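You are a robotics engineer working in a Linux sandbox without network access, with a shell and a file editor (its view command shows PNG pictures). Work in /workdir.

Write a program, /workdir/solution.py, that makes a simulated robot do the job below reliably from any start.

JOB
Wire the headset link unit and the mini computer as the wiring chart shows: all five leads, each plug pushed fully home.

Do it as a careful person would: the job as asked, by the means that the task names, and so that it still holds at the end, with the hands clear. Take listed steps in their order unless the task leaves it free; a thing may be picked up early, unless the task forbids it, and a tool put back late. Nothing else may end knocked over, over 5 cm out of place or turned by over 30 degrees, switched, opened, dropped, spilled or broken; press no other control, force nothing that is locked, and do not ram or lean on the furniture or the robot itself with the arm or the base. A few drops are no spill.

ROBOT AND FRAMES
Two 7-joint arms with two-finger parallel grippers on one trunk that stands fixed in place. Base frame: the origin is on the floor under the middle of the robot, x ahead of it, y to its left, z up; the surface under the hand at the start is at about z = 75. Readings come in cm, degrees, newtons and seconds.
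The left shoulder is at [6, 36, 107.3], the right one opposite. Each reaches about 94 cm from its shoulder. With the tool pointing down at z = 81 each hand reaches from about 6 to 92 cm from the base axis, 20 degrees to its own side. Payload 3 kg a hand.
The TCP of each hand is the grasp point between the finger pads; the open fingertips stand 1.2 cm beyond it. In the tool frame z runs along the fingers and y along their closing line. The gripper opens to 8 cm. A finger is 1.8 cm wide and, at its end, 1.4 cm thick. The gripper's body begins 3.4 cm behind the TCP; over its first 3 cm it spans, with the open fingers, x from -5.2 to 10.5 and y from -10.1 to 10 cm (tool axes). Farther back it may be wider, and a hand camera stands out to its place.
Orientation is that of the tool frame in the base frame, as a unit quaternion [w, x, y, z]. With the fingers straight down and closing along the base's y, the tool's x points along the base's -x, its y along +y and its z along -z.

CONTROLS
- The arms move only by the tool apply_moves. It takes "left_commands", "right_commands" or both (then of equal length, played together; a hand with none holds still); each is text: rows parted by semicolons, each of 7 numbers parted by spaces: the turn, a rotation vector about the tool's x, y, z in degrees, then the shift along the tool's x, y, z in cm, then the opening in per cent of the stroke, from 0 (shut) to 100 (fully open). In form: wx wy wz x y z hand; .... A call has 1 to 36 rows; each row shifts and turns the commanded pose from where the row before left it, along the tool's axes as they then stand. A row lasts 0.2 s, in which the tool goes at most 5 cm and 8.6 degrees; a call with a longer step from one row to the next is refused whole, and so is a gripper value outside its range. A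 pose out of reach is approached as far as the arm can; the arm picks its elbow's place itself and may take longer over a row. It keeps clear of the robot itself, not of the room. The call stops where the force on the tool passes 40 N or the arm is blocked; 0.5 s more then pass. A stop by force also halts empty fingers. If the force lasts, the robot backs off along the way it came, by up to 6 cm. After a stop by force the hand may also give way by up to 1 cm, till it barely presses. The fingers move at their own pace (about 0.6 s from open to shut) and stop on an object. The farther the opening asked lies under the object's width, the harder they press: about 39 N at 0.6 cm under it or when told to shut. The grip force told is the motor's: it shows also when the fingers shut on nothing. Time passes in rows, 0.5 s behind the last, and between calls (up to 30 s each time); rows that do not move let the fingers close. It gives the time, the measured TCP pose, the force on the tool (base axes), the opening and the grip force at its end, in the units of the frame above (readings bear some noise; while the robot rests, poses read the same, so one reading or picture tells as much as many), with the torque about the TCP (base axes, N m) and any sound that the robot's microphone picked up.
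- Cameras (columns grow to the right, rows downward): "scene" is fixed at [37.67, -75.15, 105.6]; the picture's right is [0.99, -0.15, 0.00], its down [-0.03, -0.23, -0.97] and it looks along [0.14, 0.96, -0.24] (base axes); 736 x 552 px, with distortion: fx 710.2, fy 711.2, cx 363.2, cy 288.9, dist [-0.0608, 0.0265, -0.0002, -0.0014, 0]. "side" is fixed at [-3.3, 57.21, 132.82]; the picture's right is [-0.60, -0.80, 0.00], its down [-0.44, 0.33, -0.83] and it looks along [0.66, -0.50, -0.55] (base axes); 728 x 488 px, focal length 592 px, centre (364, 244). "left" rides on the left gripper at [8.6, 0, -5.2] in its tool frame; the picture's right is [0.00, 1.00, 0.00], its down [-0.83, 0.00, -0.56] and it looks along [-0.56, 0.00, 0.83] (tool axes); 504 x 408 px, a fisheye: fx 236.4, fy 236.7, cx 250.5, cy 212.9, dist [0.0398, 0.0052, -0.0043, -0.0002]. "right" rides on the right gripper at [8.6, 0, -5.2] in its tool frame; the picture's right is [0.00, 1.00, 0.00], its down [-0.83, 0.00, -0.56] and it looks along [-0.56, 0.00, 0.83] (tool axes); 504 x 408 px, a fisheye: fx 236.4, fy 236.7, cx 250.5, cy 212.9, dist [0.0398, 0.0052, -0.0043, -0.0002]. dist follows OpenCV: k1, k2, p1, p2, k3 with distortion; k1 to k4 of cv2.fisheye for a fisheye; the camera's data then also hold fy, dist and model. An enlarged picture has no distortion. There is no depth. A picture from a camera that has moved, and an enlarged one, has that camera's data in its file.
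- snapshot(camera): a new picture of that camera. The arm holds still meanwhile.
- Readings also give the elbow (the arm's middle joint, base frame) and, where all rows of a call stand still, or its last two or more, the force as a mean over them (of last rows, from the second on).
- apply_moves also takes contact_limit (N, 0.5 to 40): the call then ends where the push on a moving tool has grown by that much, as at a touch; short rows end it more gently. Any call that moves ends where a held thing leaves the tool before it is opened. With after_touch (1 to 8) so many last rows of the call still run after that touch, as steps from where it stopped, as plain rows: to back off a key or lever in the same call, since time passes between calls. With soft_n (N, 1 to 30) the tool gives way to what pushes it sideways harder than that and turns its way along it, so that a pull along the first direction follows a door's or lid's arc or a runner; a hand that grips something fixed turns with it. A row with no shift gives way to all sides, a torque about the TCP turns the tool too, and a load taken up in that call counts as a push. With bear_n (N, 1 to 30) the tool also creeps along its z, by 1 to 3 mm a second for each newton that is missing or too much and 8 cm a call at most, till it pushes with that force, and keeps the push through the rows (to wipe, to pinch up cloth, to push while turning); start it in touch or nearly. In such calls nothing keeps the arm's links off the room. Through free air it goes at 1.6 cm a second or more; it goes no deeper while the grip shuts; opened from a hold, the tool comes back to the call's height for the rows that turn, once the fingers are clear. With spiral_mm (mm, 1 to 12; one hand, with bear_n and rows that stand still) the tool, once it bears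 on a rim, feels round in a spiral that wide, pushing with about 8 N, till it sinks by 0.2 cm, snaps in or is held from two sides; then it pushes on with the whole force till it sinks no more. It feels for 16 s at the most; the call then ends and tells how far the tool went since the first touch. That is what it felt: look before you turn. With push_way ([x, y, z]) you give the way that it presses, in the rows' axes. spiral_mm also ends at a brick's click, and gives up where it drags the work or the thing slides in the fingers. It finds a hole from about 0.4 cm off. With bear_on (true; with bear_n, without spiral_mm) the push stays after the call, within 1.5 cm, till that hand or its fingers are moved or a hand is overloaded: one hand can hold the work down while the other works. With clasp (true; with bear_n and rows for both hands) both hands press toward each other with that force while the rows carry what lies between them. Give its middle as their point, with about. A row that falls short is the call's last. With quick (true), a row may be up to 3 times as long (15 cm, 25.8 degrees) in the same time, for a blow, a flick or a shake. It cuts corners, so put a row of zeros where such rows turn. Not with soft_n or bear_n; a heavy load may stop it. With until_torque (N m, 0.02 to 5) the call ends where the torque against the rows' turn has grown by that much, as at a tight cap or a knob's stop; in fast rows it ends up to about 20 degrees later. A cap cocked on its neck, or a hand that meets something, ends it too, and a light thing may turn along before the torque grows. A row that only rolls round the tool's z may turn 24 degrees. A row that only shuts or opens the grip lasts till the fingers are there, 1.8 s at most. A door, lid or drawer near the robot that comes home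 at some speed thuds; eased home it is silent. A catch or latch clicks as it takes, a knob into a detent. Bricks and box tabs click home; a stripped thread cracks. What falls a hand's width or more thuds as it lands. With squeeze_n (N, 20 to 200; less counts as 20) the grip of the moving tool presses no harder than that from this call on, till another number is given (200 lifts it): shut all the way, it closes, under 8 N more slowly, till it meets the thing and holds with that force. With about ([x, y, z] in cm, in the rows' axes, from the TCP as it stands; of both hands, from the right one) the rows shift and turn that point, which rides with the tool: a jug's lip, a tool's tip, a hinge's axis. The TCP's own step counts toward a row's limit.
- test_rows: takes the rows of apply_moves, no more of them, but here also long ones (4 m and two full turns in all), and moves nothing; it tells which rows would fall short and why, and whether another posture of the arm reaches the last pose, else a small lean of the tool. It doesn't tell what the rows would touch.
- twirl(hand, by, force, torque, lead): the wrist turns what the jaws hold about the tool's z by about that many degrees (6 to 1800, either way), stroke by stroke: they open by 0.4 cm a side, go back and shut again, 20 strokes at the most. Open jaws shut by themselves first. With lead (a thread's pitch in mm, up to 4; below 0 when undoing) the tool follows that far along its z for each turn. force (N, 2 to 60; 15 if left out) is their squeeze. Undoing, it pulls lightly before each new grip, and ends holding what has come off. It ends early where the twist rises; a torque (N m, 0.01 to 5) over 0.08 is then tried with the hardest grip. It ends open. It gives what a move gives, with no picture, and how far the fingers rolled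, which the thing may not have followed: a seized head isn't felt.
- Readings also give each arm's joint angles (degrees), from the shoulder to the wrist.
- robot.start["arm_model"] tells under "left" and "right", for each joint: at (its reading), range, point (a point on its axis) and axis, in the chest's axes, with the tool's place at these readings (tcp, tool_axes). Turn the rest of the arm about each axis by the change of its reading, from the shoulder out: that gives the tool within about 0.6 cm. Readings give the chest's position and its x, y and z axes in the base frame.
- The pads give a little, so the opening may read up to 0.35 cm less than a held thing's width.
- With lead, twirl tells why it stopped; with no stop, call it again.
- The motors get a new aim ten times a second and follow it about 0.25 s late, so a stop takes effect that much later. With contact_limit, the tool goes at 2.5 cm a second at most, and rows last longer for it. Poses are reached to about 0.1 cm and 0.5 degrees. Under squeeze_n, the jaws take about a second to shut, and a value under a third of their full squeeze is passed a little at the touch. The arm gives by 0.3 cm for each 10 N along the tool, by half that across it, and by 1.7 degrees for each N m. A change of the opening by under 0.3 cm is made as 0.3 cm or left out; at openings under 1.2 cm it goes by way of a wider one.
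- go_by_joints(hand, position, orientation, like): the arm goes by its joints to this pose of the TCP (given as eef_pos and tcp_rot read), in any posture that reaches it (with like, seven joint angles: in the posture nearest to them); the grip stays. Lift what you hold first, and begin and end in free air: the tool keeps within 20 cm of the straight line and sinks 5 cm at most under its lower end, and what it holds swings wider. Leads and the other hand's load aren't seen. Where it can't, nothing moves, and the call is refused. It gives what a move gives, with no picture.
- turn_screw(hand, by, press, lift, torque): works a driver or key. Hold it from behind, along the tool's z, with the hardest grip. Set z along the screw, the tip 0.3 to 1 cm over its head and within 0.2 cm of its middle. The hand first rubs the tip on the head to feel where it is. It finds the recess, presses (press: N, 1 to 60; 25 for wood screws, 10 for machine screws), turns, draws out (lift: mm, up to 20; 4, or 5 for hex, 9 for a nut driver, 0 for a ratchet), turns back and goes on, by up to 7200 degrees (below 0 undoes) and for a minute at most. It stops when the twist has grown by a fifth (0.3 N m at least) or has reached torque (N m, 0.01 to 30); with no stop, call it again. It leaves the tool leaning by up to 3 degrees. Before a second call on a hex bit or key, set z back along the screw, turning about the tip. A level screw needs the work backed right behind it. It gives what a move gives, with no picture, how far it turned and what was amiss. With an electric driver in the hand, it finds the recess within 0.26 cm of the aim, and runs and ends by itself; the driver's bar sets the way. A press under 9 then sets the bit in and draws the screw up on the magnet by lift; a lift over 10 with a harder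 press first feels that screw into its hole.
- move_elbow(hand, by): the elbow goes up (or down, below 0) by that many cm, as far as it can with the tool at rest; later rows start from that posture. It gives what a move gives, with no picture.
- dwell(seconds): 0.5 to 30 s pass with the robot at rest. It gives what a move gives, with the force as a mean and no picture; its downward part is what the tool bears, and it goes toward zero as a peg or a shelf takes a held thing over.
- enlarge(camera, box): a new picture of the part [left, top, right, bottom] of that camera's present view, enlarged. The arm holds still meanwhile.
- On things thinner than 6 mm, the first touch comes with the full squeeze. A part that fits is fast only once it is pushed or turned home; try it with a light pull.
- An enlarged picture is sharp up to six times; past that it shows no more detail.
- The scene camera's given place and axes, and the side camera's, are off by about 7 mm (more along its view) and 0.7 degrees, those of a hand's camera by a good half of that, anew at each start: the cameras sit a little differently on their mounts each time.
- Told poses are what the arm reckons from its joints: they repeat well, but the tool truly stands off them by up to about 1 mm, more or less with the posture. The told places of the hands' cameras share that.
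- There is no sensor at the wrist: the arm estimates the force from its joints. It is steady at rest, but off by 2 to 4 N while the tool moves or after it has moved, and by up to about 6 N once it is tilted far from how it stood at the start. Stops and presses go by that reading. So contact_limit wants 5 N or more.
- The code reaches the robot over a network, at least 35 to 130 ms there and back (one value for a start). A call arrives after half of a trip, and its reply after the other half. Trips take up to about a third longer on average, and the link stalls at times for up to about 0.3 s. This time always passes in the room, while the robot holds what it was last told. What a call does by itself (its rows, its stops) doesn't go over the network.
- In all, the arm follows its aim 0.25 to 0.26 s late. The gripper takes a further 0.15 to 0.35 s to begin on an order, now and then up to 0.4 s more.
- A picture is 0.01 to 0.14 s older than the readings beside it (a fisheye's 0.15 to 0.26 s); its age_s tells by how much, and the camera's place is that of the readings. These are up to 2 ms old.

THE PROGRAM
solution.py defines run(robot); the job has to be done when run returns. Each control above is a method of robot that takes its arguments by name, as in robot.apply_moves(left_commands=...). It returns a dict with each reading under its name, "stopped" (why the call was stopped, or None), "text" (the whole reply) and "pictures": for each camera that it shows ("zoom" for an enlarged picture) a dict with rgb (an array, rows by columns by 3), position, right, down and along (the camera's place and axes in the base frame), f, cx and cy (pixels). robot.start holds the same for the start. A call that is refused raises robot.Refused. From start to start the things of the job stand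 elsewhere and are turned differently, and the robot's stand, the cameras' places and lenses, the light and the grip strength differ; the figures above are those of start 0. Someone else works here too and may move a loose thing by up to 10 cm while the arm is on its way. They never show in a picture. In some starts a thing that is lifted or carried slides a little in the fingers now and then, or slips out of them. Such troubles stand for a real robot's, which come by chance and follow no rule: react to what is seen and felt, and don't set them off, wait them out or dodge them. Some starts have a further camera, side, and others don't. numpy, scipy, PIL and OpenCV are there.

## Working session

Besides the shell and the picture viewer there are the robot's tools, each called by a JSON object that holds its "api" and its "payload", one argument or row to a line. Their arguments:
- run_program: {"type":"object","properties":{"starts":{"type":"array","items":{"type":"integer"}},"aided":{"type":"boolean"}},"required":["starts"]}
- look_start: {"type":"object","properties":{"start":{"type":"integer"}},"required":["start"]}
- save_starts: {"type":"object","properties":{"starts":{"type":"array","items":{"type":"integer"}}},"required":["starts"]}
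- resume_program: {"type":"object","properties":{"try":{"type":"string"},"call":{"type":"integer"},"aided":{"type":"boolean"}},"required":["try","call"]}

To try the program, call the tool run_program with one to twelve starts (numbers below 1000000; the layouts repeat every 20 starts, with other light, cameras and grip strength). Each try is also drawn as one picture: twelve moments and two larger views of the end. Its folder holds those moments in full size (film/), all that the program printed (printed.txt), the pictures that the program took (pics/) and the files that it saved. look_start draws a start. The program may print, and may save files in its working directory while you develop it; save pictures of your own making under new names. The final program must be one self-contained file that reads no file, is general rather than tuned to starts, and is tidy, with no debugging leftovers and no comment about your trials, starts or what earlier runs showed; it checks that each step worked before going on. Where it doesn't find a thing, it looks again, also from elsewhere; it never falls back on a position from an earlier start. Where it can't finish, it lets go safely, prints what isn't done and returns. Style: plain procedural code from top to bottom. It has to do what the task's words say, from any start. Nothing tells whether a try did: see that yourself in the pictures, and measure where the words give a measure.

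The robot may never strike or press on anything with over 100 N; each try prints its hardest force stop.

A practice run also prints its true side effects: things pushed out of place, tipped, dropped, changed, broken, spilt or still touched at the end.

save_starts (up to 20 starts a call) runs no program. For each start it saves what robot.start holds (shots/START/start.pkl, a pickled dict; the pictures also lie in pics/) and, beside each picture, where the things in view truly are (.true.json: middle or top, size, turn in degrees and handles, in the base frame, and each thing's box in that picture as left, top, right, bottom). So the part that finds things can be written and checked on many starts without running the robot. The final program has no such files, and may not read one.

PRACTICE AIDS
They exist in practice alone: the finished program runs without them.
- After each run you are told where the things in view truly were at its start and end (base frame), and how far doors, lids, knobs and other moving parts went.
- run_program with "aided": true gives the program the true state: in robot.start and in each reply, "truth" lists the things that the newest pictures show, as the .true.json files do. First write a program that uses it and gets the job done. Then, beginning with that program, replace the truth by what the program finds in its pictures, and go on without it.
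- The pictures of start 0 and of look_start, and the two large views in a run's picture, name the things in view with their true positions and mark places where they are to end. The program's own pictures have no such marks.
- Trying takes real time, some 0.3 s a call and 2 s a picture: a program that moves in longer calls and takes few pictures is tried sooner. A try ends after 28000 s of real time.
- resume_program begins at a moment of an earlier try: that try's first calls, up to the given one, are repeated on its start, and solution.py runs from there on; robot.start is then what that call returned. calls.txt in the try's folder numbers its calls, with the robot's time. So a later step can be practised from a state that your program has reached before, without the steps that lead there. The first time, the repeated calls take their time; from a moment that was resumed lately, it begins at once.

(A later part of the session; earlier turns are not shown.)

{"api": "run_program", "payload": {
  "starts": [219,319,301,308,305,307,313,304,256,310]
}}

```text
start 219: the program ran to its end; ended at 626 s after 434 calls; force stops 0; side effects: none; picture: runs/022_start219/film.png
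truly, at the start (base frame, cm): red lead middle [41.7, 17.6, 75.3]; red plug middle [48.1, 26.4, 75.6], turned -52.0 degrees; red plug middle [52.6, 21.7, 75.7], turned -60.0 degrees; purple lead middle [43.5, 14.9, 75.5]; purple plug middle [54.6, 13.3, 75.6], turned -115.0 degrees; purple plug middle [52.0, 7.6, 75.6], turned -114.0 degrees; blue lead middle [50.3, -5.1, 75.3]; blue plug middle [58.8, 0.3, 75.5], turned -57.0 degrees; blue plug middle [62.1, -4.9, 75.5], turned -57.0 degrees; yellow lead middle [35.7, -14.3, 75.1]; yellow plug middle [45.9, -9.3, 75.7], turned -80.0 degrees; yellow plug middle [47.0, -15.4, 75.7], turned -80.0 degrees; green lead middle [46.8, -36.1, 75.3]; green plug middle [55.1, -28.1, 75.6], turned -62.0 degrees; green plug middle [58.0, -33.6, 75.6], turned -62.0 degrees; sorter panel middle [61.0, -52.6, 81.1], turned 0.0 degrees
truly, at the end (base frame, cm): red lead middle [54.7, 20.1, 77.3]; red plug middle [65.0, 26.5, 79.2], turned -89.0 degrees; red plug middle [65.0, 17.6, 79.2], turned -89.0 degrees; purple lead middle [55.0, 9.7, 77.8]; purple plug middle [64.9, 13.0, 79.2], turned -90.0 degrees; purple plug middle [64.9, 1.5, 79.2], turned -91.0 degrees; blue lead middle [54.9, 4.8, 77.2]; blue plug middle [64.9, 8.4, 79.2], turned -90.0 degrees; blue plug middle [64.9, -2.9, 79.2], turned -90.0 degrees; yellow lead middle [54.6, -17.3, 77.1]; yellow plug middle [65.2, -11.7, 79.2], turned -90.0 degrees; yellow plug middle [65.2, -23.0, 79.2], turned -90.0 degrees; green lead middle [55.4, -25.9, 77.5]; green plug middle [65.2, -16.1, 79.2], turned -90.0 degrees; green plug middle [65.2, -35.8, 79.2], turned -90.0 degrees; sorter panel middle [61.0, -52.6, 81.1], turned 0.0 degrees
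All five leads are plugged home.

start 319: the program ran to its end; ended at 714 s after 505 calls; force stops 0; side effects: none; picture: runs/022_start319/film.png
truly, at the start (base frame, cm): red lead middle [41.7, 17.6, 75.3]; red plug middle [48.1, 26.4, 75.6], turned -52.0 degrees; red plug middle [52.6, 21.7, 75.7], turned -60.0 degrees; purple lead middle [43.5, 14.9, 75.5]; purple plug middle [54.6, 13.3, 75.6], turned -115.0 degrees; purple plug middle [52.0, 7.6, 75.6], turned -114.0 degrees; blue lead middle [50.3, -5.1, 75.3]; blue plug middle [58.8, 0.3, 75.5], turned -57.0 degrees; blue plug middle [62.1, -4.9, 75.5], turned -57.0 degrees; yellow lead middle [35.7, -14.3, 75.1]; yellow plug middle [45.9, -9.3, 75.7], turned -80.0 degrees; yellow plug middle [47.0, -15.4, 75.7], turned -80.0 degrees; green lead middle [46.8, -36.1, 75.3]; green plug middle [55.1, -28.1, 75.6], turned -62.0 degrees; green plug middle [58.0, -33.6, 75.6], turned -62.0 degrees; wiring chart middle [86.0, 0.9, 92.8], turned -93.0 degrees
truly, at the end (base frame, cm): red lead middle [54.6, 20.4, 77.2]; red plug middle [64.9, 26.5, 79.2], turned -89.0 degrees; red plug middle [65.0, 17.6, 79.2], turned -89.0 degrees; purple lead middle [55.2, 10.1, 78.0]; purple plug middle [64.9, 13.0, 79.2], turned -90.0 degrees; purple plug middle [64.9, 1.5, 79.2], turned -90.0 degrees; blue lead middle [54.9, 4.8, 77.2]; blue plug middle [64.9, 8.4, 79.2], turned -90.0 degrees; blue plug middle [64.9, -2.9, 79.2], turned -90.0 degrees; yellow lead middle [54.5, -17.3, 77.1]; yellow plug middle [65.1, -11.7, 79.2], turned -90.0 degrees; yellow plug middle [65.1, -22.9, 79.2], turned -91.0 degrees; green lead middle [55.4, -25.9, 77.5]; green plug middle [65.2, -16.1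, 79.2], turned -90.0 degrees; green plug middle [65.2, -35.8, 79.2], turned -90.0 degrees; sorter panel middle [61.0, -52.6, 81.1], turned 0.0 degrees
All five leads are plugged home.

start 301: the program ran to its end; ended at 690 s after 491 calls; force stops 0; side effects: none; picture: runs/022_start301/film.png
truly, at the start (base frame, cm): red lead middle [49.7, 19.6, 75.3]; red plug middle [59.1, 25.8, 75.6], turned -73.0 degrees; red plug middle [60.9, 19.9, 75.6], turned -73.0 degrees; purple lead middle [44.5, 9.9, 75.3]; purple plug middle [54.7, 14.6, 75.6], turned -81.0 degrees; purple plug middle [55.6, 8.5, 75.6], turned -81.0 degrees; blue lead middle [50.9, -7.9, 75.3]; blue plug middle [58.7, 0.2, 75.5], turned -60.0 degrees; blue plug middle [61.8, -5.1, 75.5], turned -60.0 degrees; yellow lead middle [53.0, -19.5, 75.3]; yellow plug middle [60.4, -11.6, 75.7], turned -60.0 degrees; yellow plug middle [63.5, -16.9, 75.7], turned -60.0 degrees; green lead middle [35.4, -19.3, 75.1]; green plug middle [46.3, -16.0, 75.6], turned -89.0 degrees; green plug middle [46.5, -22.2, 75.6], turned -89.0 degrees; sorter panel middle [61.0, -52.7, 81.1], turned 0.0 degrees
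truly, at the end (base frame, cm): red lead middle [54.4, 22.0, 77.2]; red plug middle [65.0, 26.5, 79.2], turned -90.0 degrees; red plug middle [65.0, 17.6, 79.2], turned -90.0 degrees; purple lead middle [54.5, 7.3, 77.3]; purple plug middle [64.9, 13.0, 79.2], turned -90.0 degrees; purple plug middle [64.9, 1.5, 79.2], turned -90.0 degrees; blue lead middle [54.6, 2.6, 77.2]; blue plug middle [64.9, 8.4, 79.2], turned -90.0 degrees; blue plug middle [64.9, -2.9, 79.2], turned -90.0 degrees; yellow lead middle [55.0, -17.4, 77.0]; yellow plug middle [65.1, -11.7, 79.2], turned -90.0 degrees; yellow plug middle [65.1, -23.0, 79.2], turned -90.0 degrees; green lead middle [55.4, -25.9, 77.3]; green plug middle [65.2, -16.1, 79.2], turned -90.0 degrees; green plug middle [65.2, -35.8, 79.2], turned -90.0 degrees; sorter panel middle [61.0, -52.7, 81.1], turned 0.0 degrees
All five leads are plugged home.

start 308: the program ran to its end; ended at 635 s after 473 calls; force stops 0; side effects: none; picture: runs/022_start308/film.png
truly, at the start (base frame, cm): red lead middle [54.3, 35.1, 75.3]; red plug middle [65.4, 33.2, 75.6], turned -116.0 degrees; red plug middle [62.7, 27.6, 75.6], turned -116.0 degrees; purple lead middle [54.8, 9.6, 75.3]; purple plug middle [62.6, 17.6, 75.6], turned -57.0 degrees; purple plug middle [64.9, 13.5, 75.6], turned -55.0 degrees; blue lead middle [56.3, 3.6, 75.4]; blue plug middle [66.9, 7.6, 75.5], turned -85.0 degrees; blue plug middle [67.2, 1.4, 75.5], turned -87.0 degrees; yellow lead middle [49.7, -11.3, 75.3]; yellow plug middle [60.9, -9.1, 75.7], turned -94.0 degrees; yellow plug middle [60.4, -15.3, 75.7], turned -94.0 degrees; green lead middle [50.7, -27.7, 75.3]; green plug middle [58.8, -19.6, 75.6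], turned -61.0 degrees; green plug middle [61.8, -25.1, 75.6], turned -61.0 degrees; sorter panel middle [66.0, -47.6, 81.1], turned 0.0 degrees
truly, at the end (base frame, cm): red lead middle [59.4, 27.0, 77.2]; red plug middle [70.0, 31.5, 79.2], turned -90.0 degrees; red plug middle [70.0, 22.6, 79.2], turned -90.0 degrees; purple lead middle [59.5, 12.3, 77.3]; purple plug middle [69.9, 18.0, 79.2], turned -90.0 degrees; purple plug middle [69.9, 6.5, 79.2], turned -90.0 degrees; blue lead middle [59.6, 7.7, 77.2]; blue plug middle [69.9, 13.4, 79.2], turned -90.0 degrees; blue plug middle [69.9, 2.1, 79.2], turned -90.0 degrees; yellow lead middle [59.6, -12.3, 77.1]; yellow plug middle [70.2, -6.7, 79.2], turned -90.0 degrees; yellow plug middle [70.2, -18.0, 79.2], turned -90.0 degrees; green lead middle [60.4, -20.9, 77.5]; green plug middle [70.2, -11.1, 79.2], turned -90.0 degrees; green plug middle [70.2, -30.8, 79.2], turned -90.0 degrees; sorter panel middle [66.0, -47.6, 81.1], turned 0.0 degrees
All five leads are plugged home.

start 305: the program ran to its end; ended at 565 s after 419 calls; force stops 0; side effects: none; picture: runs/022_start305/film.png
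truly, at the start (base frame, cm): red lead middle [28.6, 19.4, 75.2]; red plug middle [35.3, 28.4, 75.6], turned -53.0 degrees; red plug middle [39.0, 23.5, 75.6], turned -53.0 degrees; purple lead middle [38.9, 14.3, 75.4]; purple plug middle [49.0, 19.2, 75.6], turned -77.0 degrees; purple plug middle [50.0, 13.7, 75.6], turned -79.0 degrees; blue lead middle [39.7, 7.5, 75.4]; blue plug middle [50.9, 6.4, 75.5], turned -111.0 degrees; blue plug middle [48.5, 0.6, 75.5], turned -112.0 degrees; yellow lead middle [32.9, -3.2, 75.3]; yellow plug middle [44.2, -5.2, 75.7], turned -116.0 degrees; yellow plug middle [41.5, -10.7, 75.7], turned -116.0 degrees; green lead middle [33.5, -30.2, 75.3]; green plug middle [41.5, -21.9, 75.6], turned -60.0 degrees; green plug middle [44.6, -27.3, 75.6], turned -60.0 degrees; wiring chart middle [77.0, 10.9, 92.8], turned -98.0 degrees
truly, at the end (base frame, cm): red lead middle [44.4, 27.2, 77.2]; red plug middle [54.9, 31.5, 79.2], turned -90.0 degrees; red plug middle [55.0, 22.6, 79.2], turned -90.0 degrees; purple lead middle [44.5, 12.3, 77.3]; purple plug middle [54.9, 18.0, 79.2], turned -90.0 degrees; purple plug middle [54.9, 6.5, 79.2], turned -90.0 degrees; blue lead middle [44.6, 7.8, 77.2]; blue plug middle [54.9, 13.4, 79.2], turned -90.0 degrees; blue plug middle [54.9, 2.1, 79.2], turned -90.0 degrees; yellow lead middle [44.6, -12.3, 77.1]; yellow plug middle [55.1, -6.7, 79.2], turned -90.0 degrees; yellow plug middle [55.2, -18.0, 79.2], turned -90.0 degrees; green lead middle [45.4, -20.9, 77.5]; green plug middle [55.2, -11.1, 79.2], turned -90.0 degrees; green plug middle [55.2, -30.8, 79.2], turned -90.0 degrees; sorter panel middle [51.0, -47.6, 81.1], turned 0.0 degrees
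All five leads are plugged home.

start 307: the program ran to its end; ended at 719 s after 484 calls; force stops 0; side effects: none; picture: runs/022_start307/film.png
truly, at the start (base frame, cm): red lead middle [43.3, 21.6, 75.3]; red plug middle [52.7, 27.8, 75.6], turned -72.0 degrees; red plug middle [54.6, 21.9, 75.6], turned -72.0 degrees; purple lead middle [39.6, 2.5, 75.2]; purple plug middle [50.7, 4.1, 75.6], turned -98.0 degrees; purple plug middle [49.9, -2.1, 75.6], turned -98.0 degrees; blue lead middle [48.5, -1.6, 75.3]; blue plug middle [58.1, 4.8, 75.5], turned -80.0 degrees; blue plug middle [59.2, -1.3, 75.5], turned -80.0 degrees; yellow lead middle [50.3, -18.3, 75.3]; yellow plug middle [58.7, -10.6, 75.7], turned -64.0 degrees; yellow plug middle [61.5, -16.1, 75.7], turned -65.0 degrees; green lead middle [46.3, -26.6, 75.4]; green plug middle [57.5, -25.8, 75.6], turned -97.0 degrees; green plug middle [57.0, -28.0, 75.6], turned -86.0 degrees; sorter panel middle [61.0, -52.6, 81.1], turned 0.0 degrees
truly, at the end (base frame, cm): red lead middle [54.4, 22.0, 77.2]; red plug middle [65.0, 26.5, 79.2], turned -90.0 degrees; red plug middle [65.0, 17.6, 79.2], turned -90.0 degrees; purple lead middle [54.6, 7.0, 77.1]; purple plug middle [64.9, 13.0, 79.2], turned -90.0 degrees; purple plug middle [64.9, 1.5, 79.1], turned -90.0 degrees; blue lead middle [54.7, 1.6, 77.2]; blue plug middle [64.9, 8.4, 79.2], turned -90.0 degrees; blue plug middle [64.9, -2.9, 79.2], turned -90.0 degrees; yellow lead middle [54.5, -17.3, 77.1]; yellow plug middle [65.1, -11.7, 79.2], turned -90.0 degrees; yellow plug middle [65.2, -23.0, 79.2], turned -90.0 degrees; green lead middle [55.4, -25.9, 77.5]; green plug middle [65.2, -16.1, 79.2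], turned -90.0 degrees; green plug middle [65.2, -35.8, 79.2], turned -90.0 degrees; sorter panel middle [61.0, -52.6, 81.1], turned 0.0 degrees
All five leads are plugged home.

start 313: the program ran to its end; ended at 627 s after 436 calls; force stops 0; side effects: none; picture: runs/022_start313/film.png
truly, at the start (base frame, cm): red lead middle [41.5, 39.7, 75.2]; red plug middle [52.4, 36.9, 75.6], turned -120.0 degrees; red plug middle [49.2, 31.5, 75.6], turned -120.0 degrees; purple lead middle [44.8, 15.6, 75.2]; purple plug middle [55.3, 19.7, 75.6], turned -85.0 degrees; purple plug middle [55.7, 13.6, 75.6], turned -88.0 degrees; blue lead middle [52.0, 15.0, 75.5]; blue plug middle [64.0, 15.1, 75.5], turned -103.0 degrees; blue plug middle [60.8, 9.2, 75.5], turned -102.0 degrees; yellow lead middle [51.4, 4.3, 75.3]; yellow plug middle [62.7, 2.8, 75.7], turned -113.0 degrees; yellow plug middle [60.2, -2.9, 75.7], turned -113.0 degrees; green lead middle [42.8, -15.5, 75.2]; green plug middle [53.1, -10.4, 75.6], turned -79.0 degrees; green plug middle [54.3, -16.5, 75.6], turned -79.0 degrees; sorter panel middle [66.0, -37.6, 81.1], turned 0.0 degrees
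truly, at the end (base frame, cm): red lead middle [59.4, 37.2, 77.2]; red plug middle [69.9, 41.5, 79.2], turned -90.0 degrees; red plug middle [70.0, 32.6, 79.2], turned -90.0 degrees; purple lead middle [59.5, 22.2, 77.3]; purple plug middle [69.9, 28.0, 79.2], turned -90.0 degrees; purple plug middle [69.9, 16.5, 79.2], turned -90.0 degrees; blue lead middle [59.6, 17.7, 77.2]; blue plug middle [69.9, 23.4, 79.2], turned -90.0 degrees; blue plug middle [69.9, 12.1, 79.2], turned -90.0 degrees; yellow lead middle [59.6, -2.3, 77.1]; yellow plug middle [70.1, 3.3, 79.2], turned -90.0 degrees; yellow plug middle [70.2, -8.0, 79.2], turned -90.0 degrees; green lead middle [60.4, -10.9, 77.5]; green plug middle [70.2, -1.1, 79.2], turned -90.0 degrees; green plug middle [70.2, -20.8, 79.2], turned -90.0 degrees; sorter panel middle [66.0, -37.6, 81.1], turned 0.0 degrees
All five leads are plugged home.

start 304: the program ran to its end; ended at 648 s after 447 calls; force stops 0; side effects: none; picture: runs/022_start304/film.png
truly, at the start (base frame, cm): red lead middle [28.8, 31.2, 75.2]; red plug middle [39.4, 35.1, 75.6], turned -86.0 degrees; red plug middle [39.8, 28.9, 75.6], turned -86.0 degrees; purple lead middle [34.1, 21.7, 75.4]; purple plug middle [45.7, 23.9, 75.6], turned -87.0 degrees; purple plug middle [44.1, 19.1, 75.6], turned -86.0 degrees; blue lead middle [37.0, 14.1, 75.3]; blue plug middle [48.0, 11.7, 75.5], turned -114.0 degrees; blue plug middle [45.0, 6.4, 75.5], turned -120.0 degrees; yellow lead middle [38.5, -13.9, 75.3]; yellow plug middle [47.5, -6.8, 75.7], turned -68.0 degrees; yellow plug middle [49.8, -12.6, 75.7], turned -68.0 degrees; green lead middle [26.9, -15.4, 75.2]; green plug middle [38.4, -13.6,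 75.7], turned -94.0 degrees; green plug middle [37.5, -19.5, 75.6], turned -96.0 degrees; wiring chart middle [76.1, 4.8, 92.8], turned -82.0 degrees
truly, at the end (base frame, cm): red lead middle [44.4, 32.1, 77.2]; red plug middle [55.0, 36.5, 79.2], turned -90.0 degrees; red plug middle [55.0, 27.6, 79.2], turned -90.0 degrees; purple lead middle [44.6, 17.4, 77.2]; purple plug middle [54.9, 23.0, 79.2], turned -90.0 degrees; purple plug middle [54.9, 11.5, 79.2], turned -90.0 degrees; blue lead middle [44.5, 12.6, 77.3]; blue plug middle [54.9, 18.4, 79.2], turned -90.0 degrees; blue plug middle [54.9, 7.1, 79.2], turned -90.0 degrees; yellow lead middle [44.5, -7.3, 77.1]; yellow plug middle [55.1, -1.7, 79.2], turned -90.0 degrees; yellow plug middle [55.1, -13.0, 79.2], turned -90.0 degrees; green lead middle [45.4, -16.0, 77.5]; green plug middle [55.2, -6.1, 79.2], turned -90.0 degrees; green plug middle [55.2, -25.8, 79.2], turned -90.0 degrees; sorter panel middle [51.0, -42.7, 81.1], turned 0.0 degrees
All five leads are plugged home.

start 256: the program ran to its end; ended at 575 s after 429 calls; force stops 0; side effects: none; picture: runs/022_start256/film.png
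truly, at the start (base frame, cm): red lead middle [39.2, 26.2, 75.3]; red plug middle [49.8, 22.6, 75.6], turned -125.0 degrees; red plug middle [46.3, 17.5, 75.6], turned -125.0 degrees; purple lead middle [43.8, 14.0, 75.3]; purple plug middle [54.6, 10.9, 75.6], turned -122.0 degrees; purple plug middle [51.2, 5.6, 75.6], turned -123.0 degrees; blue lead middle [47.6, 1.9, 75.2]; blue plug middle [59.1, 3.8, 75.5], turned -110.0 degrees; blue plug middle [57.0, -2.1, 75.5], turned -110.0 degrees; yellow lead middle [52.3, -11.8, 75.3]; yellow plug middle [63.0, -15.7, 75.7], turned -125.0 degrees; yellow plug middle [59.4, -20.7, 75.7], turned -125.0 degrees; green lead middle [42.0, -37.1, 75.3]; green plug middle [49.2, -28.3, 75.6], turned -55.0 degrees; green plug middle [52.8, -33.3, 75.6], turned -55.0 degrees; sorter panel middle [61.0, -52.6, 81.1], turned 0.0 degrees
truly, at the end (base frame, cm): red lead middle [54.4, 22.2, 77.2]; red plug middle [65.0, 26.5, 79.2], turned -90.0 degrees; red plug middle [65.0, 17.6, 79.2], turned -90.0 degrees; purple lead middle [54.5, 7.2, 77.2]; purple plug middle [64.9, 13.0, 79.2], turned -90.0 degrees; purple plug middle [64.9, 1.5, 79.2], turned -90.0 degrees; blue lead middle [55.0, 1.0, 77.2]; blue plug middle [64.9, 8.4, 79.2], turned -90.0 degrees; blue plug middle [65.0, -2.9, 79.2], turned -90.0 degrees; yellow lead middle [54.6, -17.3, 77.1]; yellow plug middle [65.1, -11.7, 79.2], turned -90.0 degrees; yellow plug middle [65.2, -23.0, 79.2], turned -90.0 degrees; green lead middle [55.4, -25.9, 77.5]; green plug middle [65.2, -16.1, 79.2], turned -90.0 degrees; green plug middle [65.2, -35.8, 79.2], turned -89.0 degrees; sorter panel middle [61.0, -52.6, 81.1], turned 0.0 degrees
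All five leads are plugged home.

start 310: the program ran to its end; ended at 586 s after 429 calls; force stops 0; side effects: none; picture: runs/022_start310/film.png
truly, at the start (base frame, cm): red lead middle [39.4, 39.8, 75.3]; red plug middle [50.7, 39.6, 75.6], turned -107.0 degrees; red plug middle [48.9, 33.6, 75.6], turned -107.0 degrees; purple lead middle [44.9, 18.2, 75.3]; purple plug middle [54.7, 23.8, 75.6], turned -76.0 degrees; purple plug middle [56.1, 17.7, 75.6], turned -74.0 degrees; blue lead middle [38.5, 12.1, 75.4]; blue plug middle [49.8, 10.9, 75.6], turned -112.0 degrees; blue plug middle [47.0, 4.9, 75.5], turned -114.0 degrees; yellow lead middle [45.5, 0.3, 75.3]; yellow plug middle [56.9, -1.1, 75.7], turned -113.0 degrees; yellow plug middle [54.4, -6.8, 75.7], turned -113.0 degrees; green lead middle [30.6, -16.1, 75.1]; green plug middle [41.1, -11.5, 75.6], turned -82.0 degrees; green plug middle [41.9, -17.6, 75.6], turned -82.0 degrees; sorter panel middle [56.0, -42.7, 81.1], turned 0.0 degrees
truly, at the end (base frame, cm): red lead middle [49.4, 32.0, 77.2]; red plug middle [60.0, 36.5, 79.2], turned -90.0 degrees; red plug middle [60.0, 27.6, 79.2], turned -90.0 degrees; purple lead middle [49.5, 17.3, 77.3]; purple plug middle [59.9, 23.0, 79.2], turned -90.0 degrees; purple plug middle [59.9, 11.5, 79.2], turned -90.0 degrees; blue lead middle [49.6, 12.6, 77.2]; blue plug middle [59.9, 18.4, 79.2], turned -90.0 degrees; blue plug middle [59.9, 7.1, 79.2], turned -90.0 degrees; yellow lead middle [49.6, -7.2, 77.1]; yellow plug middle [60.1, -1.7, 79.2], turned -90.0 degrees; yellow plug middle [60.1, -13.0, 79.2], turned -90.0 degrees; green lead middle [50.4, -15.9, 77.5]; green plug middle [60.2, -6.1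, 79.2], turned -90.0 degrees; green plug middle [60.2, -25.8, 79.2], turned -90.0 degrees; sorter panel middle [56.0, -42.7, 81.1], turned 0.0 degrees
All five leads are plugged home.
```

```bash
cd /workdir && ls && cat mk.sh && wc -l src/*.py && ls tries 2>/dev/null | tail -15
```

```text
__pycache__
arm.py
base.py
body.py
brief.sh
cal1.pkl
cal1.py
cal2.py
cal3.py
col.py
core.py
data.py
dev1.py
dev2.py
dev3.py
lg.sh
lib.py
mk.sh
mont.py
odd.sh
pics
runs
shots
showfit.py
sol_016.py
solution.py
src
src_014
src_016
src_021
start0
sv.py
t_a.py
t_cal.py
t_chart.py
t_d.py
t_dr.py
t_e.py
t_e2.py
t_e3.py
t_first.py
t_h.py
t_h2.py
t_hv.py
t_l.py
t_o.py
t_pad.py
t_pad2.py
t_row.py
t_row2.py
t_s.py
t_t.py
t_v.py
t_y.py
v
#!/bin/bash
# mk.sh [dev tail]
cd /workdir; cat src/[0-9]*.py > core.py; if [ -n "$1" ]; then cat core.py $1 > solution.py; else cp core.py solution.py; fi; python3 -m py_compile solution.py
   74 src/00_head.py
  152 src/10_motion.py
   59 src/20_camera.py
  154 src/30_row.py
  245 src/40_leads.py
  187 src/50_grasp.py
  342 src/60_work.py
 1213 total
```

```bash
cd /workdir && cat src/00_head.py src/10_motion.py src/20_camera.py src/30_row.py
```

```text
"""Wire the headset link unit and the mini computer as the wiring chart shows.

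Lengths are in cm, angles in degrees, forces in newtons. Once the row of devices is found, all work is done in the
row's frame: x = 0 on the device fronts (the leads lie at x < 0), y along the row to the left, z = 0 on the table.
A pose is [x, y, z, yaw, tilt, roll]; with a positive tilt the fingers point forward and down.
"""
import itertools

import cv2
import numpy as np
from scipy.ndimage import gaussian_filter1d
from scipy.optimize import least_squares
from scipy.spatial.transform import Rotation

# The devices from left to right: right edge, left edge, height, colour.
DEVICES = {
    "supply": (26.8, 35.2, 7.5, (45, 48, 55)),
    "link": (10.3, 24.7, 7.5, (150, 165, 175)),
    "computer": (-13.9, 8.3, 8.0, (62, 72, 86)),
    "switch": (-25.8, -15.8, 7.5, (35, 58, 100)),
    "speaker": (-34.9, -27.7, 13.0, (38, 40, 44)),
}
DEVICE_DEPTH = 8.0
TABLE_COLOUR = (105, 112, 114)
TABLE_HEIGHT = 75.0

# The sockets from left to right: place along the row, width and height of the opening (no height: round).
SOCKETS = {
    "supply OUT": (31.0, 0.65, None),
    "link POWER": (22.1, 0.65, None),
    "link VIDEO": (17.5, 1.52, 0.56),
    "link DATA": (12.9, 1.32, 0.56),
    "computer VIDEO": (6.0, 1.52, 0.56),
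    "computer HEADSET": (1.6, 1.32, 0.56),
    "computer PRINTER": (-2.8, 1.32, 0.56),
    "computer NETWORK": (-7.2, 1.29, 0.89),
    "computer SOUND": (-11.6, 0.44, None),
    "switch DESK": (-18.5, 1.29, 0.89),
    "switch UPLINK": (-23.1, 1.29, 0.89),
    "speaker IN": (-31.3, 0.44, None),
}
SOCKET_HEIGHT = 4.2

# The wiring chart: each lead's left and right socket.
WIRING = {
    "red": ("supply OUT", "link POWER"),
    "purple": ("link VIDEO", "computer VIDEO"),
    "blue": ("link DATA", "computer HEADSET"),
    "yellow": ("computer NETWORK", "switch DESK"),
    "green": ("computer SOUND", "speaker IN"),
}

# The leads: hue and saturation, the plugs' length, width and height, and the length of their pins.
COLOURS = {"red": (-2, 0.31), "purple": (-101, 0.2), "blue": (-138, 0.34), "yellow": (51, 0.25), "green": (143, 0.2)}
BODIES = {"red": (3.0, 1.3, 1.3), "purple": (3.0, 2.1, 1.2), "blue": (3.0, 1.8, 1.1), "yellow": (3.0, 1.6, 1.4),
          "green": (3.0, 1.2, 1.2)}
PINS = {"red": 1.0, "purple": 0.9, "blue": 0.9, "yellow": 1.3, "green": 1.4}
MARKS = {lead: number + 1 for number, lead in enumerate(COLOURS)}
CABLE_LENGTH, CABLE_WIDTH, LEAST_SPAN = 36.0, 0.37, 8.5
ROUNDING = 0.22

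# The robot. POSTURE holds the joint angles of an arm whose elbow is swung inward; ARM_GIVE is in cm per newton.
FINGERS_DOWN = np.diag([-1.0, 1.0, -1.0])
CAMERA_PLACE = np.array([8.6, 0.0, -5.2])
SIDES = {"left": 1.0, "right": -1.0}
SHOULDERS = {"left": np.array([6.0, 36.0]), "right": np.array([6.0, -36.0])}
POSTURE = [-60, -42, 72, 136, 40, 68, -12]
ARM_GIVE = 0.025

AHEAD, LEFT, UP = np.eye(3)
BASE_FRAME = (np.zeros(3), np.eye(3))
CELL = 0.02
VOXEL = 0.2


# ---------------------------------------------------------------- moving

def turn(yaw, pitch=0.0, roll=0.0):
    """Axes of a thing whose x is swung left by yaw and raised by pitch."""
    return Rotation.from_euler("ZYX", [yaw, -pitch, roll], degrees=True).as_matrix()


def angles_of(axes):
    yaw, pitch, roll = Rotation.from_matrix(axes).as_euler("ZYX", degrees=True)
    return np.array([yaw, -pitch, roll])


def tool_axes(pose):
    return turn(*pose[3:]) @ FINGERS_DOWN


def shifted(pose, x=0.0, y=0.0, z=0.0):
    return np.asarray(pose, float) + [x, y, z, 0, 0, 0]


def backed_off(pose, distance):
    """The pose drawn back along the fingers."""
    return shifted(pose, *(-distance * tool_axes(pose)[:, 2]))


def read_pose(job, hand):
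    origin, axes = job["frame"][hand]
    w, x, y, z = job["reply"][hand + "_tcp_rot"]
    tool = axes.T @ Rotation.from_quat([x, y, z, w]).as_matrix()
    return np.r_[axes.T @ (job["reply"][hand + "_eef_pos"] - origin), angles_of(tool @ FINGERS_DOWN)]


def read_force(job, hand):
    return job["frame"][hand][1].T @ job["reply"][hand + "_wrist_force"]


def set_frame(job, hand, origin, yaw):
    """From now on this hand reckons in the given frame."""
    old_origin, old_axes = job["frame"][hand]
    aim, axes = job["aim"][hand], turn(yaw)
    job["aim"][hand] = np.r_[axes.T @ (old_origin + old_axes @ aim[:3] - origin),
                             angles_of(axes.T @ old_axes @ turn(*aim[3:]))]
    job["frame"][hand] = (np.array(origin, float), axes)


def rows_through(job, hand, poses):
    """The commands that lead the hand through the poses, a row for each."""
    rows = []
    for before, pose in zip([job["aim"][hand]] + poses, poses):
        axes = tool_axes(before)
        spin = Rotation.from_matrix(axes.T @ tool_axes(pose)).as_rotvec(degrees=True)
        numbers = [*spin, *(axes.T @ (pose[:3] - before[:3])), job["opening"][hand] / 8.0 * 100]
        rows.append(" ".join("%.4f" % number for number in numbers))
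    return {hand + "_commands": "; ".join(rows)}


def in_reach(job, hand, poses):
    return "every row is in reach" in job["robot"].test_rows(**rows_through(job, hand, poses))["text"]


def send_rows(job, hand, poses, **options):
    """One call of rows. False if it was stopped or fell short; the hand's aim is then where it stands."""
    reply = job["reply"] = job["robot"].apply_moves(**rows_through(job, hand, poses), **options)
    job["snapped"] = job["snapped"] or "snap" in reply["text"]
    arrived = not reply["stopped"] and "out of reach" not in reply["text"]
    job["aim"][hand] = poses[-1] if arrived else read_pose(job, hand)
    return arrived


def move(job, hand, *waypoints, step=4.5, rest=0, **options):
    """Go through the waypoints on straight lines and stand for `rest` rows. False if the move was stopped."""
    poses, before = [], job["aim"][hand]
    for waypoint in waypoints:
        change = np.asarray(waypoint, float) - before
        count = int(np.ceil(max(np.linalg.norm(change[:3]) / step, np.abs(change[3:]).sum() / 8.0, 1)))
        poses += [before + change * (k + 1) / count for k in range(count)]
        before = poses[-1]
    poses += [before] * rest
    return all(send_rows(job, hand, poses[k:k + 36], **options) for k in range(0, len(poses), 36))


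def set_opening(job, hand, opening):
    job["opening"][hand] = opening
    move(job, hand, job["aim"][hand])
    return job["reply"][hand + "_grip_width"]


def viewing_pose(camera_place, yaw, tilt):
    """The pose that brings the hand's camera to a place."""
    pose = np.array([0, 0, 0, yaw, tilt, 0], float)
    return shifted(pose, *(camera_place - tool_axes(pose) @ CAMERA_PLACE))


def rise(job, hand):
    """Lift the empty hand beyond any cable's reach, close to the devices, where a loop that it has caught is slack.

    If a cable holds the fingers all the same, sink again and twist out of it.
    """
    start = job["aim"][hand]
    if start[2] < 7.5:
        clear = backed_off(start, (8 - start[2]) / np.cos(np.radians(start[4])))
        move(job, hand, backed_off(start, 0.5), clear, step=2)
    job["opening"][hand] = max(job["opening"][hand], 4.5)
    for twist in (35, -35, 70, -70, 0):
        pose = job["aim"][hand]
        if pose[2] > 19:
            return
        slack = np.r_[-9, pose[1], max(pose[2], 12), pose[3:]]
        move(job, hand, slack, shifted(slack, z=22 - slack[2]), step=0.5, contact_limit=10)
        if not job["reply"]["stopped"]:
            return
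        job["opening"][hand] = 8.0
        slack = shifted(job["aim"][hand], z=np.clip(12 - job["aim"][hand][2], -5, 0))
        move(job, hand, slack, [*slack[:3], twist, 0, 0], step=1.0)


def set_posture(job, hand):
    """High over the table, swing the elbow inward: that keeps the wrist bent and far from its joints' ends."""
    pose = np.array([-20, SIDES[hand] * 22, 32, 0, 0, 0.0])
    rise(job, hand)
    move(job, hand, shifted(job["aim"][hand], z=max(pose[2] - job["aim"][hand][2], 0)))
    origin, axes = job["frame"][hand]
    x, y, z, w = Rotation.from_matrix(axes @ tool_axes(pose)).as_quat()
    try:
        job["reply"] = job["robot"].go_by_joints(hand=hand, position=list(origin + axes @ pose[:3]),
                                                 orientation=[w, x, y, z], like=POSTURE)
        job["aim"][hand] = pose
    except job["robot"].Refused:
        move(job, hand, pose)


def posture_is_good(job, hand):
    tool, elbow = (np.array(job["reply"][hand + name][:2]) - SHOULDERS[hand] for name in ("_eef_pos", "_elbow"))
    swing = SIDES[hand] * (tool[1] * elbow[0] - tool[0] * elbow[1]) / np.linalg.norm(tool)
    angles = job["reply"][hand + "_joint angles"]
    return (swing > 12 or angles[3] < 100) and abs(angles[4]) < 125 and angles[5] > 10


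def travel(job, hand, pose):
    """Bring the empty hand through free air to a pose, and let it come to rest there."""
    if not move(job, hand, pose, rest=3):
        set_posture(job, hand)
        move(job, hand, pose, rest=3)


def park(job, hand):
    aside = np.array([-18, SIDES[hand] * 42, 30, 0, 0, 0.0])
    if np.abs(job["aim"][hand] - aside).max() > 1:
        rise(job, hand)
        travel(job, hand, aside)


# ---------------------------------------------------------------- pictures

def make_view(picture, frame, mount):
    """A picture with its camera put into a frame and corrected by the error of the camera's mount."""
    origin, frame_axes = frame
    axes = np.array([picture["right"], picture["down"], picture["along"]], float).T
    place = np.asarray(picture["position"], float) + axes @ mount[:3]
    axes = axes @ Rotation.from_rotvec(mount[3:], degrees=True).as_matrix()
    return {"picture": picture, "rgb": picture["rgb"], "place": frame_axes.T @ (place - origin),
            "axes": frame_axes.T @ axes, "centre": np.array([picture["cx"], picture["cy"]], float),
            "focal": np.array([picture["f"], picture.get("fy", picture["f"])], float),
            "fisheye": picture["dist"] if picture.get("model") == "fisheye" else None}


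def project(view, points):
    local = (np.asarray(points, float) - view["place"]) @ view["axes"]
    if view["fisheye"] is None:
        return view["centre"] + view["focal"] * local[..., :2] / np.maximum(local[..., 2:], 1e-3)
    radius = np.linalg.norm(local[..., :2], axis=-1, keepdims=True) + 1e-9
    angle = np.arctan2(radius, local[..., 2:])
    bent = angle * (1 + sum(k * angle ** (2 * n + 2) for n, k in enumerate(view["fisheye"])))
    return view["centre"] + view["focal"] * local[..., :2] / radius * bent


def sample(image, pixels, outside=0.0):
    """The image's values at a grid (rows by columns by 2) of pixel places."""
    return cv2.remap(image, np.ascontiguousarray(pixels, np.float32), None, cv2.INTER_LINEAR,
                     borderMode=cv2.BORDER_CONSTANT, borderValue=(outside,) * 4)


def plane_grid(corner, across, down, width, height, cell):
    a, b = np.meshgrid(np.arange(round(width / cell)) * cell, np.arange(round(height / cell)) * cell)
    return np.asarray(corner, float) + a[..., None] * across + b[..., None] * down


def snapshot(job, hand):
    picture = job["robot"].snapshot(camera=hand)["pictures"][hand]
    return make_view(picture, job["frame"][hand], job["mount"][hand])


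def look(job, hand, points):
    """An enlarged picture, from the resting hand's camera, of the part of its view that holds the points."""
    pose = read_pose(job, hand)
    right, down, along = (tool_axes(pose) @ job["camera axes"][hand]).T
    camera = {**job["robot"].start["pictures"][hand], "position": pose[:3] + tool_axes(pose) @ CAMERA_PLACE,
              "right": right, "down": down, "along": along}
    pixels = project(make_view(camera, BASE_FRAME, job["mount"][hand]), points)
    size = np.array(camera["rgb"].shape[1::-1])
    half = np.clip(np.ptp(pixels, axis=0).max() / 2, 42, size.min() / 2)
    middle = np.clip((pixels.min(0) + pixels.max(0)) / 2, half, size - half)
    box = [int(round(edge)) for edge in (*(middle - half), *(middle + half))]
    picture = job["robot"].enlarge(camera=hand, box=box)["pictures"]["zoom"]
    return make_view(picture, job["frame"][hand], job["mount"][hand])


def around(point, radius):
    return np.asarray(point, float) + radius * np.vstack([np.eye(3), -np.eye(3)])


# ---------------------------------------------------------------- the row of devices

def row_pattern():
    """Points on the devices and on the table round them, with their colours."""
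    points, colours = [], []
    for right, left, height, colour in DEVICES.values():
        for y in np.arange(right + 0.6, left - 0.5, 1.2):
            points += [(x, y, height) for x in (0.6, 3.0, 5.0, DEVICE_DEPTH - 1.0)]
            points += [(0, y, z) for z in (0.6, 2.8, height - 0.6)]
            points += [(x, y, 0) for x in (-0.7, -1.5, -3.0, -5.0)]
            colours += [colour] * 7 + [TABLE_COLOUR] * 4
    return np.array(points, float), np.array(colours, float)


def find_row(views):
    """Rough place (x, y in the base frame) of the row's origin in wide views, and how well the row fits there."""
    points, colours = row_pattern()
    wanted = np.log(colours)
    wanted = wanted - 0.5 * wanted.mean(1, keepdims=True)
    best, score = np.array([65.0, 0.0]), -1.0
    for reach, pitch in ((25.0, 1.25), (1.5, 0.25)):
        offsets = np.arange(-reach, reach + 0.01, pitch)
        places = np.array([(best[0] + dx, best[1] + dy, TABLE_HEIGHT) for dx in offsets for dy in offsets])
        scores = np.zeros(len(places))
        for view in views:
            seen = sample(view["rgb"], project(view, places[:, None] + points)).astype(float)
            weight = (seen.sum(2, keepdims=True) > 25) + 1e-6
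            seen = np.log(seen + 5)
            seen = seen - 0.5 * seen.mean(2, keepdims=True)
            a, b = (c - (c * weight).sum(1, keepdims=True) / weight.sum(1, keepdims=True) for c in (seen, wanted))
            ab, aa, bb = ((product * weight).sum((1, 2)) for product in (a * b, a * a, b * b))
            scores += ab / np.sqrt(aa * bb + 1e-9) * np.sqrt(weight.mean((1, 2))) / len(views)
        best, score = places[scores.argmax(), :2], scores.max()
    return best, score


def socket_place(name):
    return np.array([0.0, SOCKETS[name][0], SOCKET_HEIGHT])


def template_grid(half_width, half_height):
    counts = int(half_width / CELL), int(half_height / CELL)
    return np.meshgrid(*(np.arange(-count, count + 1) * CELL for count in counts))


def match_template(view, template, middle, across, down, reach):
    """How well a flat template matches at each shift of up to `reach` from `middle`; None if that is out of view."""
    height, width = np.array(template.shape) * CELL + 2 * reach
    corner = middle - across * (width - CELL) / 2 - down * (height - CELL) / 2
    pixels = project(view, plane_grid(corner, across, down, width, height, CELL))
    if pixels.min() < 0 or (pixels > np.array(view["rgb"].shape[1::-1]) - 1).any():
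        return None
    template = cv2.GaussianBlur(template.astype(np.float32), (0, 0), 0.04 / CELL)
    return cv2.matchTemplate(sample(view["rgb"].astype(np.float32).mean(2), pixels), template, cv2.TM_CCOEFF_NORMED)


def best_shift(match, least):
    """The shift (across, down) of a match's peak; None if the peak is weak or on the border."""
    r, c = np.unravel_index(match.argmax(), match.shape)
    if match[r, c] < least or min(r, c) == 0 or max(r, c) == len(match) - 1:
        return None
    cuts = match[r, c - 1:c + 2], match[r - 1:r + 2, c]
    fine = [(before - after) / (2 * (before - 2 * peak + after) - 1e-9) for before, peak, after in cuts]
    return (np.array([c, r]) + fine - (len(match) - 1) / 2) * CELL


def match_socket(view, name, middle, reach):
    """Match a socket as it looks from straight ahead: a black opening in a light rim on its device's front."""
    _, width, height = SOCKETS[name]
    a, b = template_grid(width / 2 + 0.3, (height or width) / 2 + 0.3)
    outside = np.hypot(a, b) - width / 2 if height is None else np.maximum(abs(a) - width / 2, abs(b) - height / 2)
    front = (np.mean(DEVICES[name.split()[0]][3]) - 25) / 95
    template = np.clip(outside / CELL + 0.5, 0, 1) + (front - 1) * np.clip((outside - 0.09) / CELL + 0.5, 0, 1)
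    return match_template(view, template, middle, LEFT, UP, reach)


def find_socket(view, name, middle, reach):
    """Where on the devices' front a socket is seen, or None."""
    match = match_socket(view, name, middle, reach)
    shift = None if match is None else best_shift(match, 0.72)
    return None if shift is None else middle + [0, *shift]


def sight_sockets(view, reach):
    """Sightings (picture, frame, true place, pixel) of the sockets. They first vote on a common shift."""
    matches = [match_socket(view, name, socket_place(name), reach) for name in SOCKETS]
    near = np.ones((int(0.25 / CELL),) * 2)
    votes = [cv2.dilate(np.maximum(match, 0) ** 3, near) + 0.1 * match for match in matches if match is not None]
    shift = best_shift(sum(votes), 0.5) if votes else None
    if shift is None:
        return []
    seen = {name: find_socket(view, name, socket_place(name) + [0, *shift], 0.26) for name in SOCKETS}
    return [(view["picture"], None, socket_place(name), project(view, place))
            for name, place in seen.items() if place is not None]


def sight_pads(job, hand):
    """Sightings of the two fingertips, at the corner where the black pad meets the white finger."""
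    pose = read_pose(job, hand)
    tool = tool_axes(pose)
    view = look(job, hand, around(pose[:3], job["opening"][hand] / 2 + 3.2))
    a, b = template_grid(0.6, 0.5)
    template = np.where((a > 0.45) | (b > 0), 0.45, a > 0)
    sightings = []
    for outward in (tool[:, 1], -tool[:, 1]):
        corner = pose[:3] + tool @ [0.9, 0, 0.95] + outward * (job["reply"][hand + "_grip_width"] / 2 + 0.96)
        match = match_template(view, template, corner, outward, tool[:, 2], 0.7)
        shift = None if match is None else best_shift(match, 0.8)
        if shift is not None:
            pixel = project(view, corner + shift[0] * outward + shift[1] * tool[:, 2])
            sightings.append((view["picture"], job["frame"][hand], corner, pixel))
    return sightings


def fit_row(job, hand, sightings):
    """Fit the row's frame and the camera's mount to the sightings. Gives the typical miss in cm."""
    def misses(values):
        out = []
        for picture, frame, place, pixel in sightings:
            view = make_view(picture, frame or (values[:3], turn(values[3])), values[4:])
            out += list((project(view, place) - pixel) / view["focal"] * np.linalg.norm(place - view["place"]) / 0.015)
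        return np.r_[out, values[4:7] / [0.25, 0.25, 0.6], values[7:] / 0.3, values[3] / 2.0]

    origin, axes = job["frame"][hand]
    fit = least_squares(misses, np.r_[origin, angles_of(axes)[0], job["mount"][hand]], loss="soft_l1")
    set_frame(job, hand, fit.x[:3], fit.x[3])
    job["mount"][hand] = fit.x[4:]
    return np.median(np.abs(fit.fun[:-7])) * 0.015


def calibrate(job, hand):
    """Look at this hand's half of the sockets from several sides and at its fingers. That fixes row and camera."""
    side = SIDES[hand]
    stations = [(25, 0, 22), (14, 25, 22), (17, 0, 38), (19, -25, 22), (6, 0, 22), (12, 0, 0),
                (20, 10, 35), (10, -10, 35), (26, 0, 35), (18, 15, 8), (22, -15, 8), (8, 15, 12)]
    sockets, pads, good_views = [], [], 0
    job["opening"][hand] = 5.0
    for y, yaw, tilt in stations:
        target = np.array([0, side * y, SOCKET_HEIGHT])
        station = viewing_pose(target - 21 * turn(side * yaw, tilt - 66)[:, 0], side * yaw, tilt)
        if not in_reach(job, hand, [station]):
            continue
        travel(job, hand, station)
        found = sight_sockets(look(job, hand, around(target, 11)), 0.5 if len(sockets) > 5 else 1.5)
        sockets += found
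        good_views += len(found) >= 2
        if good_views >= 5 and len(pads) < 2:
            travel(job, hand, [-14, side * y, 20, 0, -20, 0])
            pads = sight_pads(job, hand)
        if sockets and fit_row(job, hand, sockets + pads) < 0.03 and (len(pads) == 2 or good_views >= 8):
            return True
    return False
```

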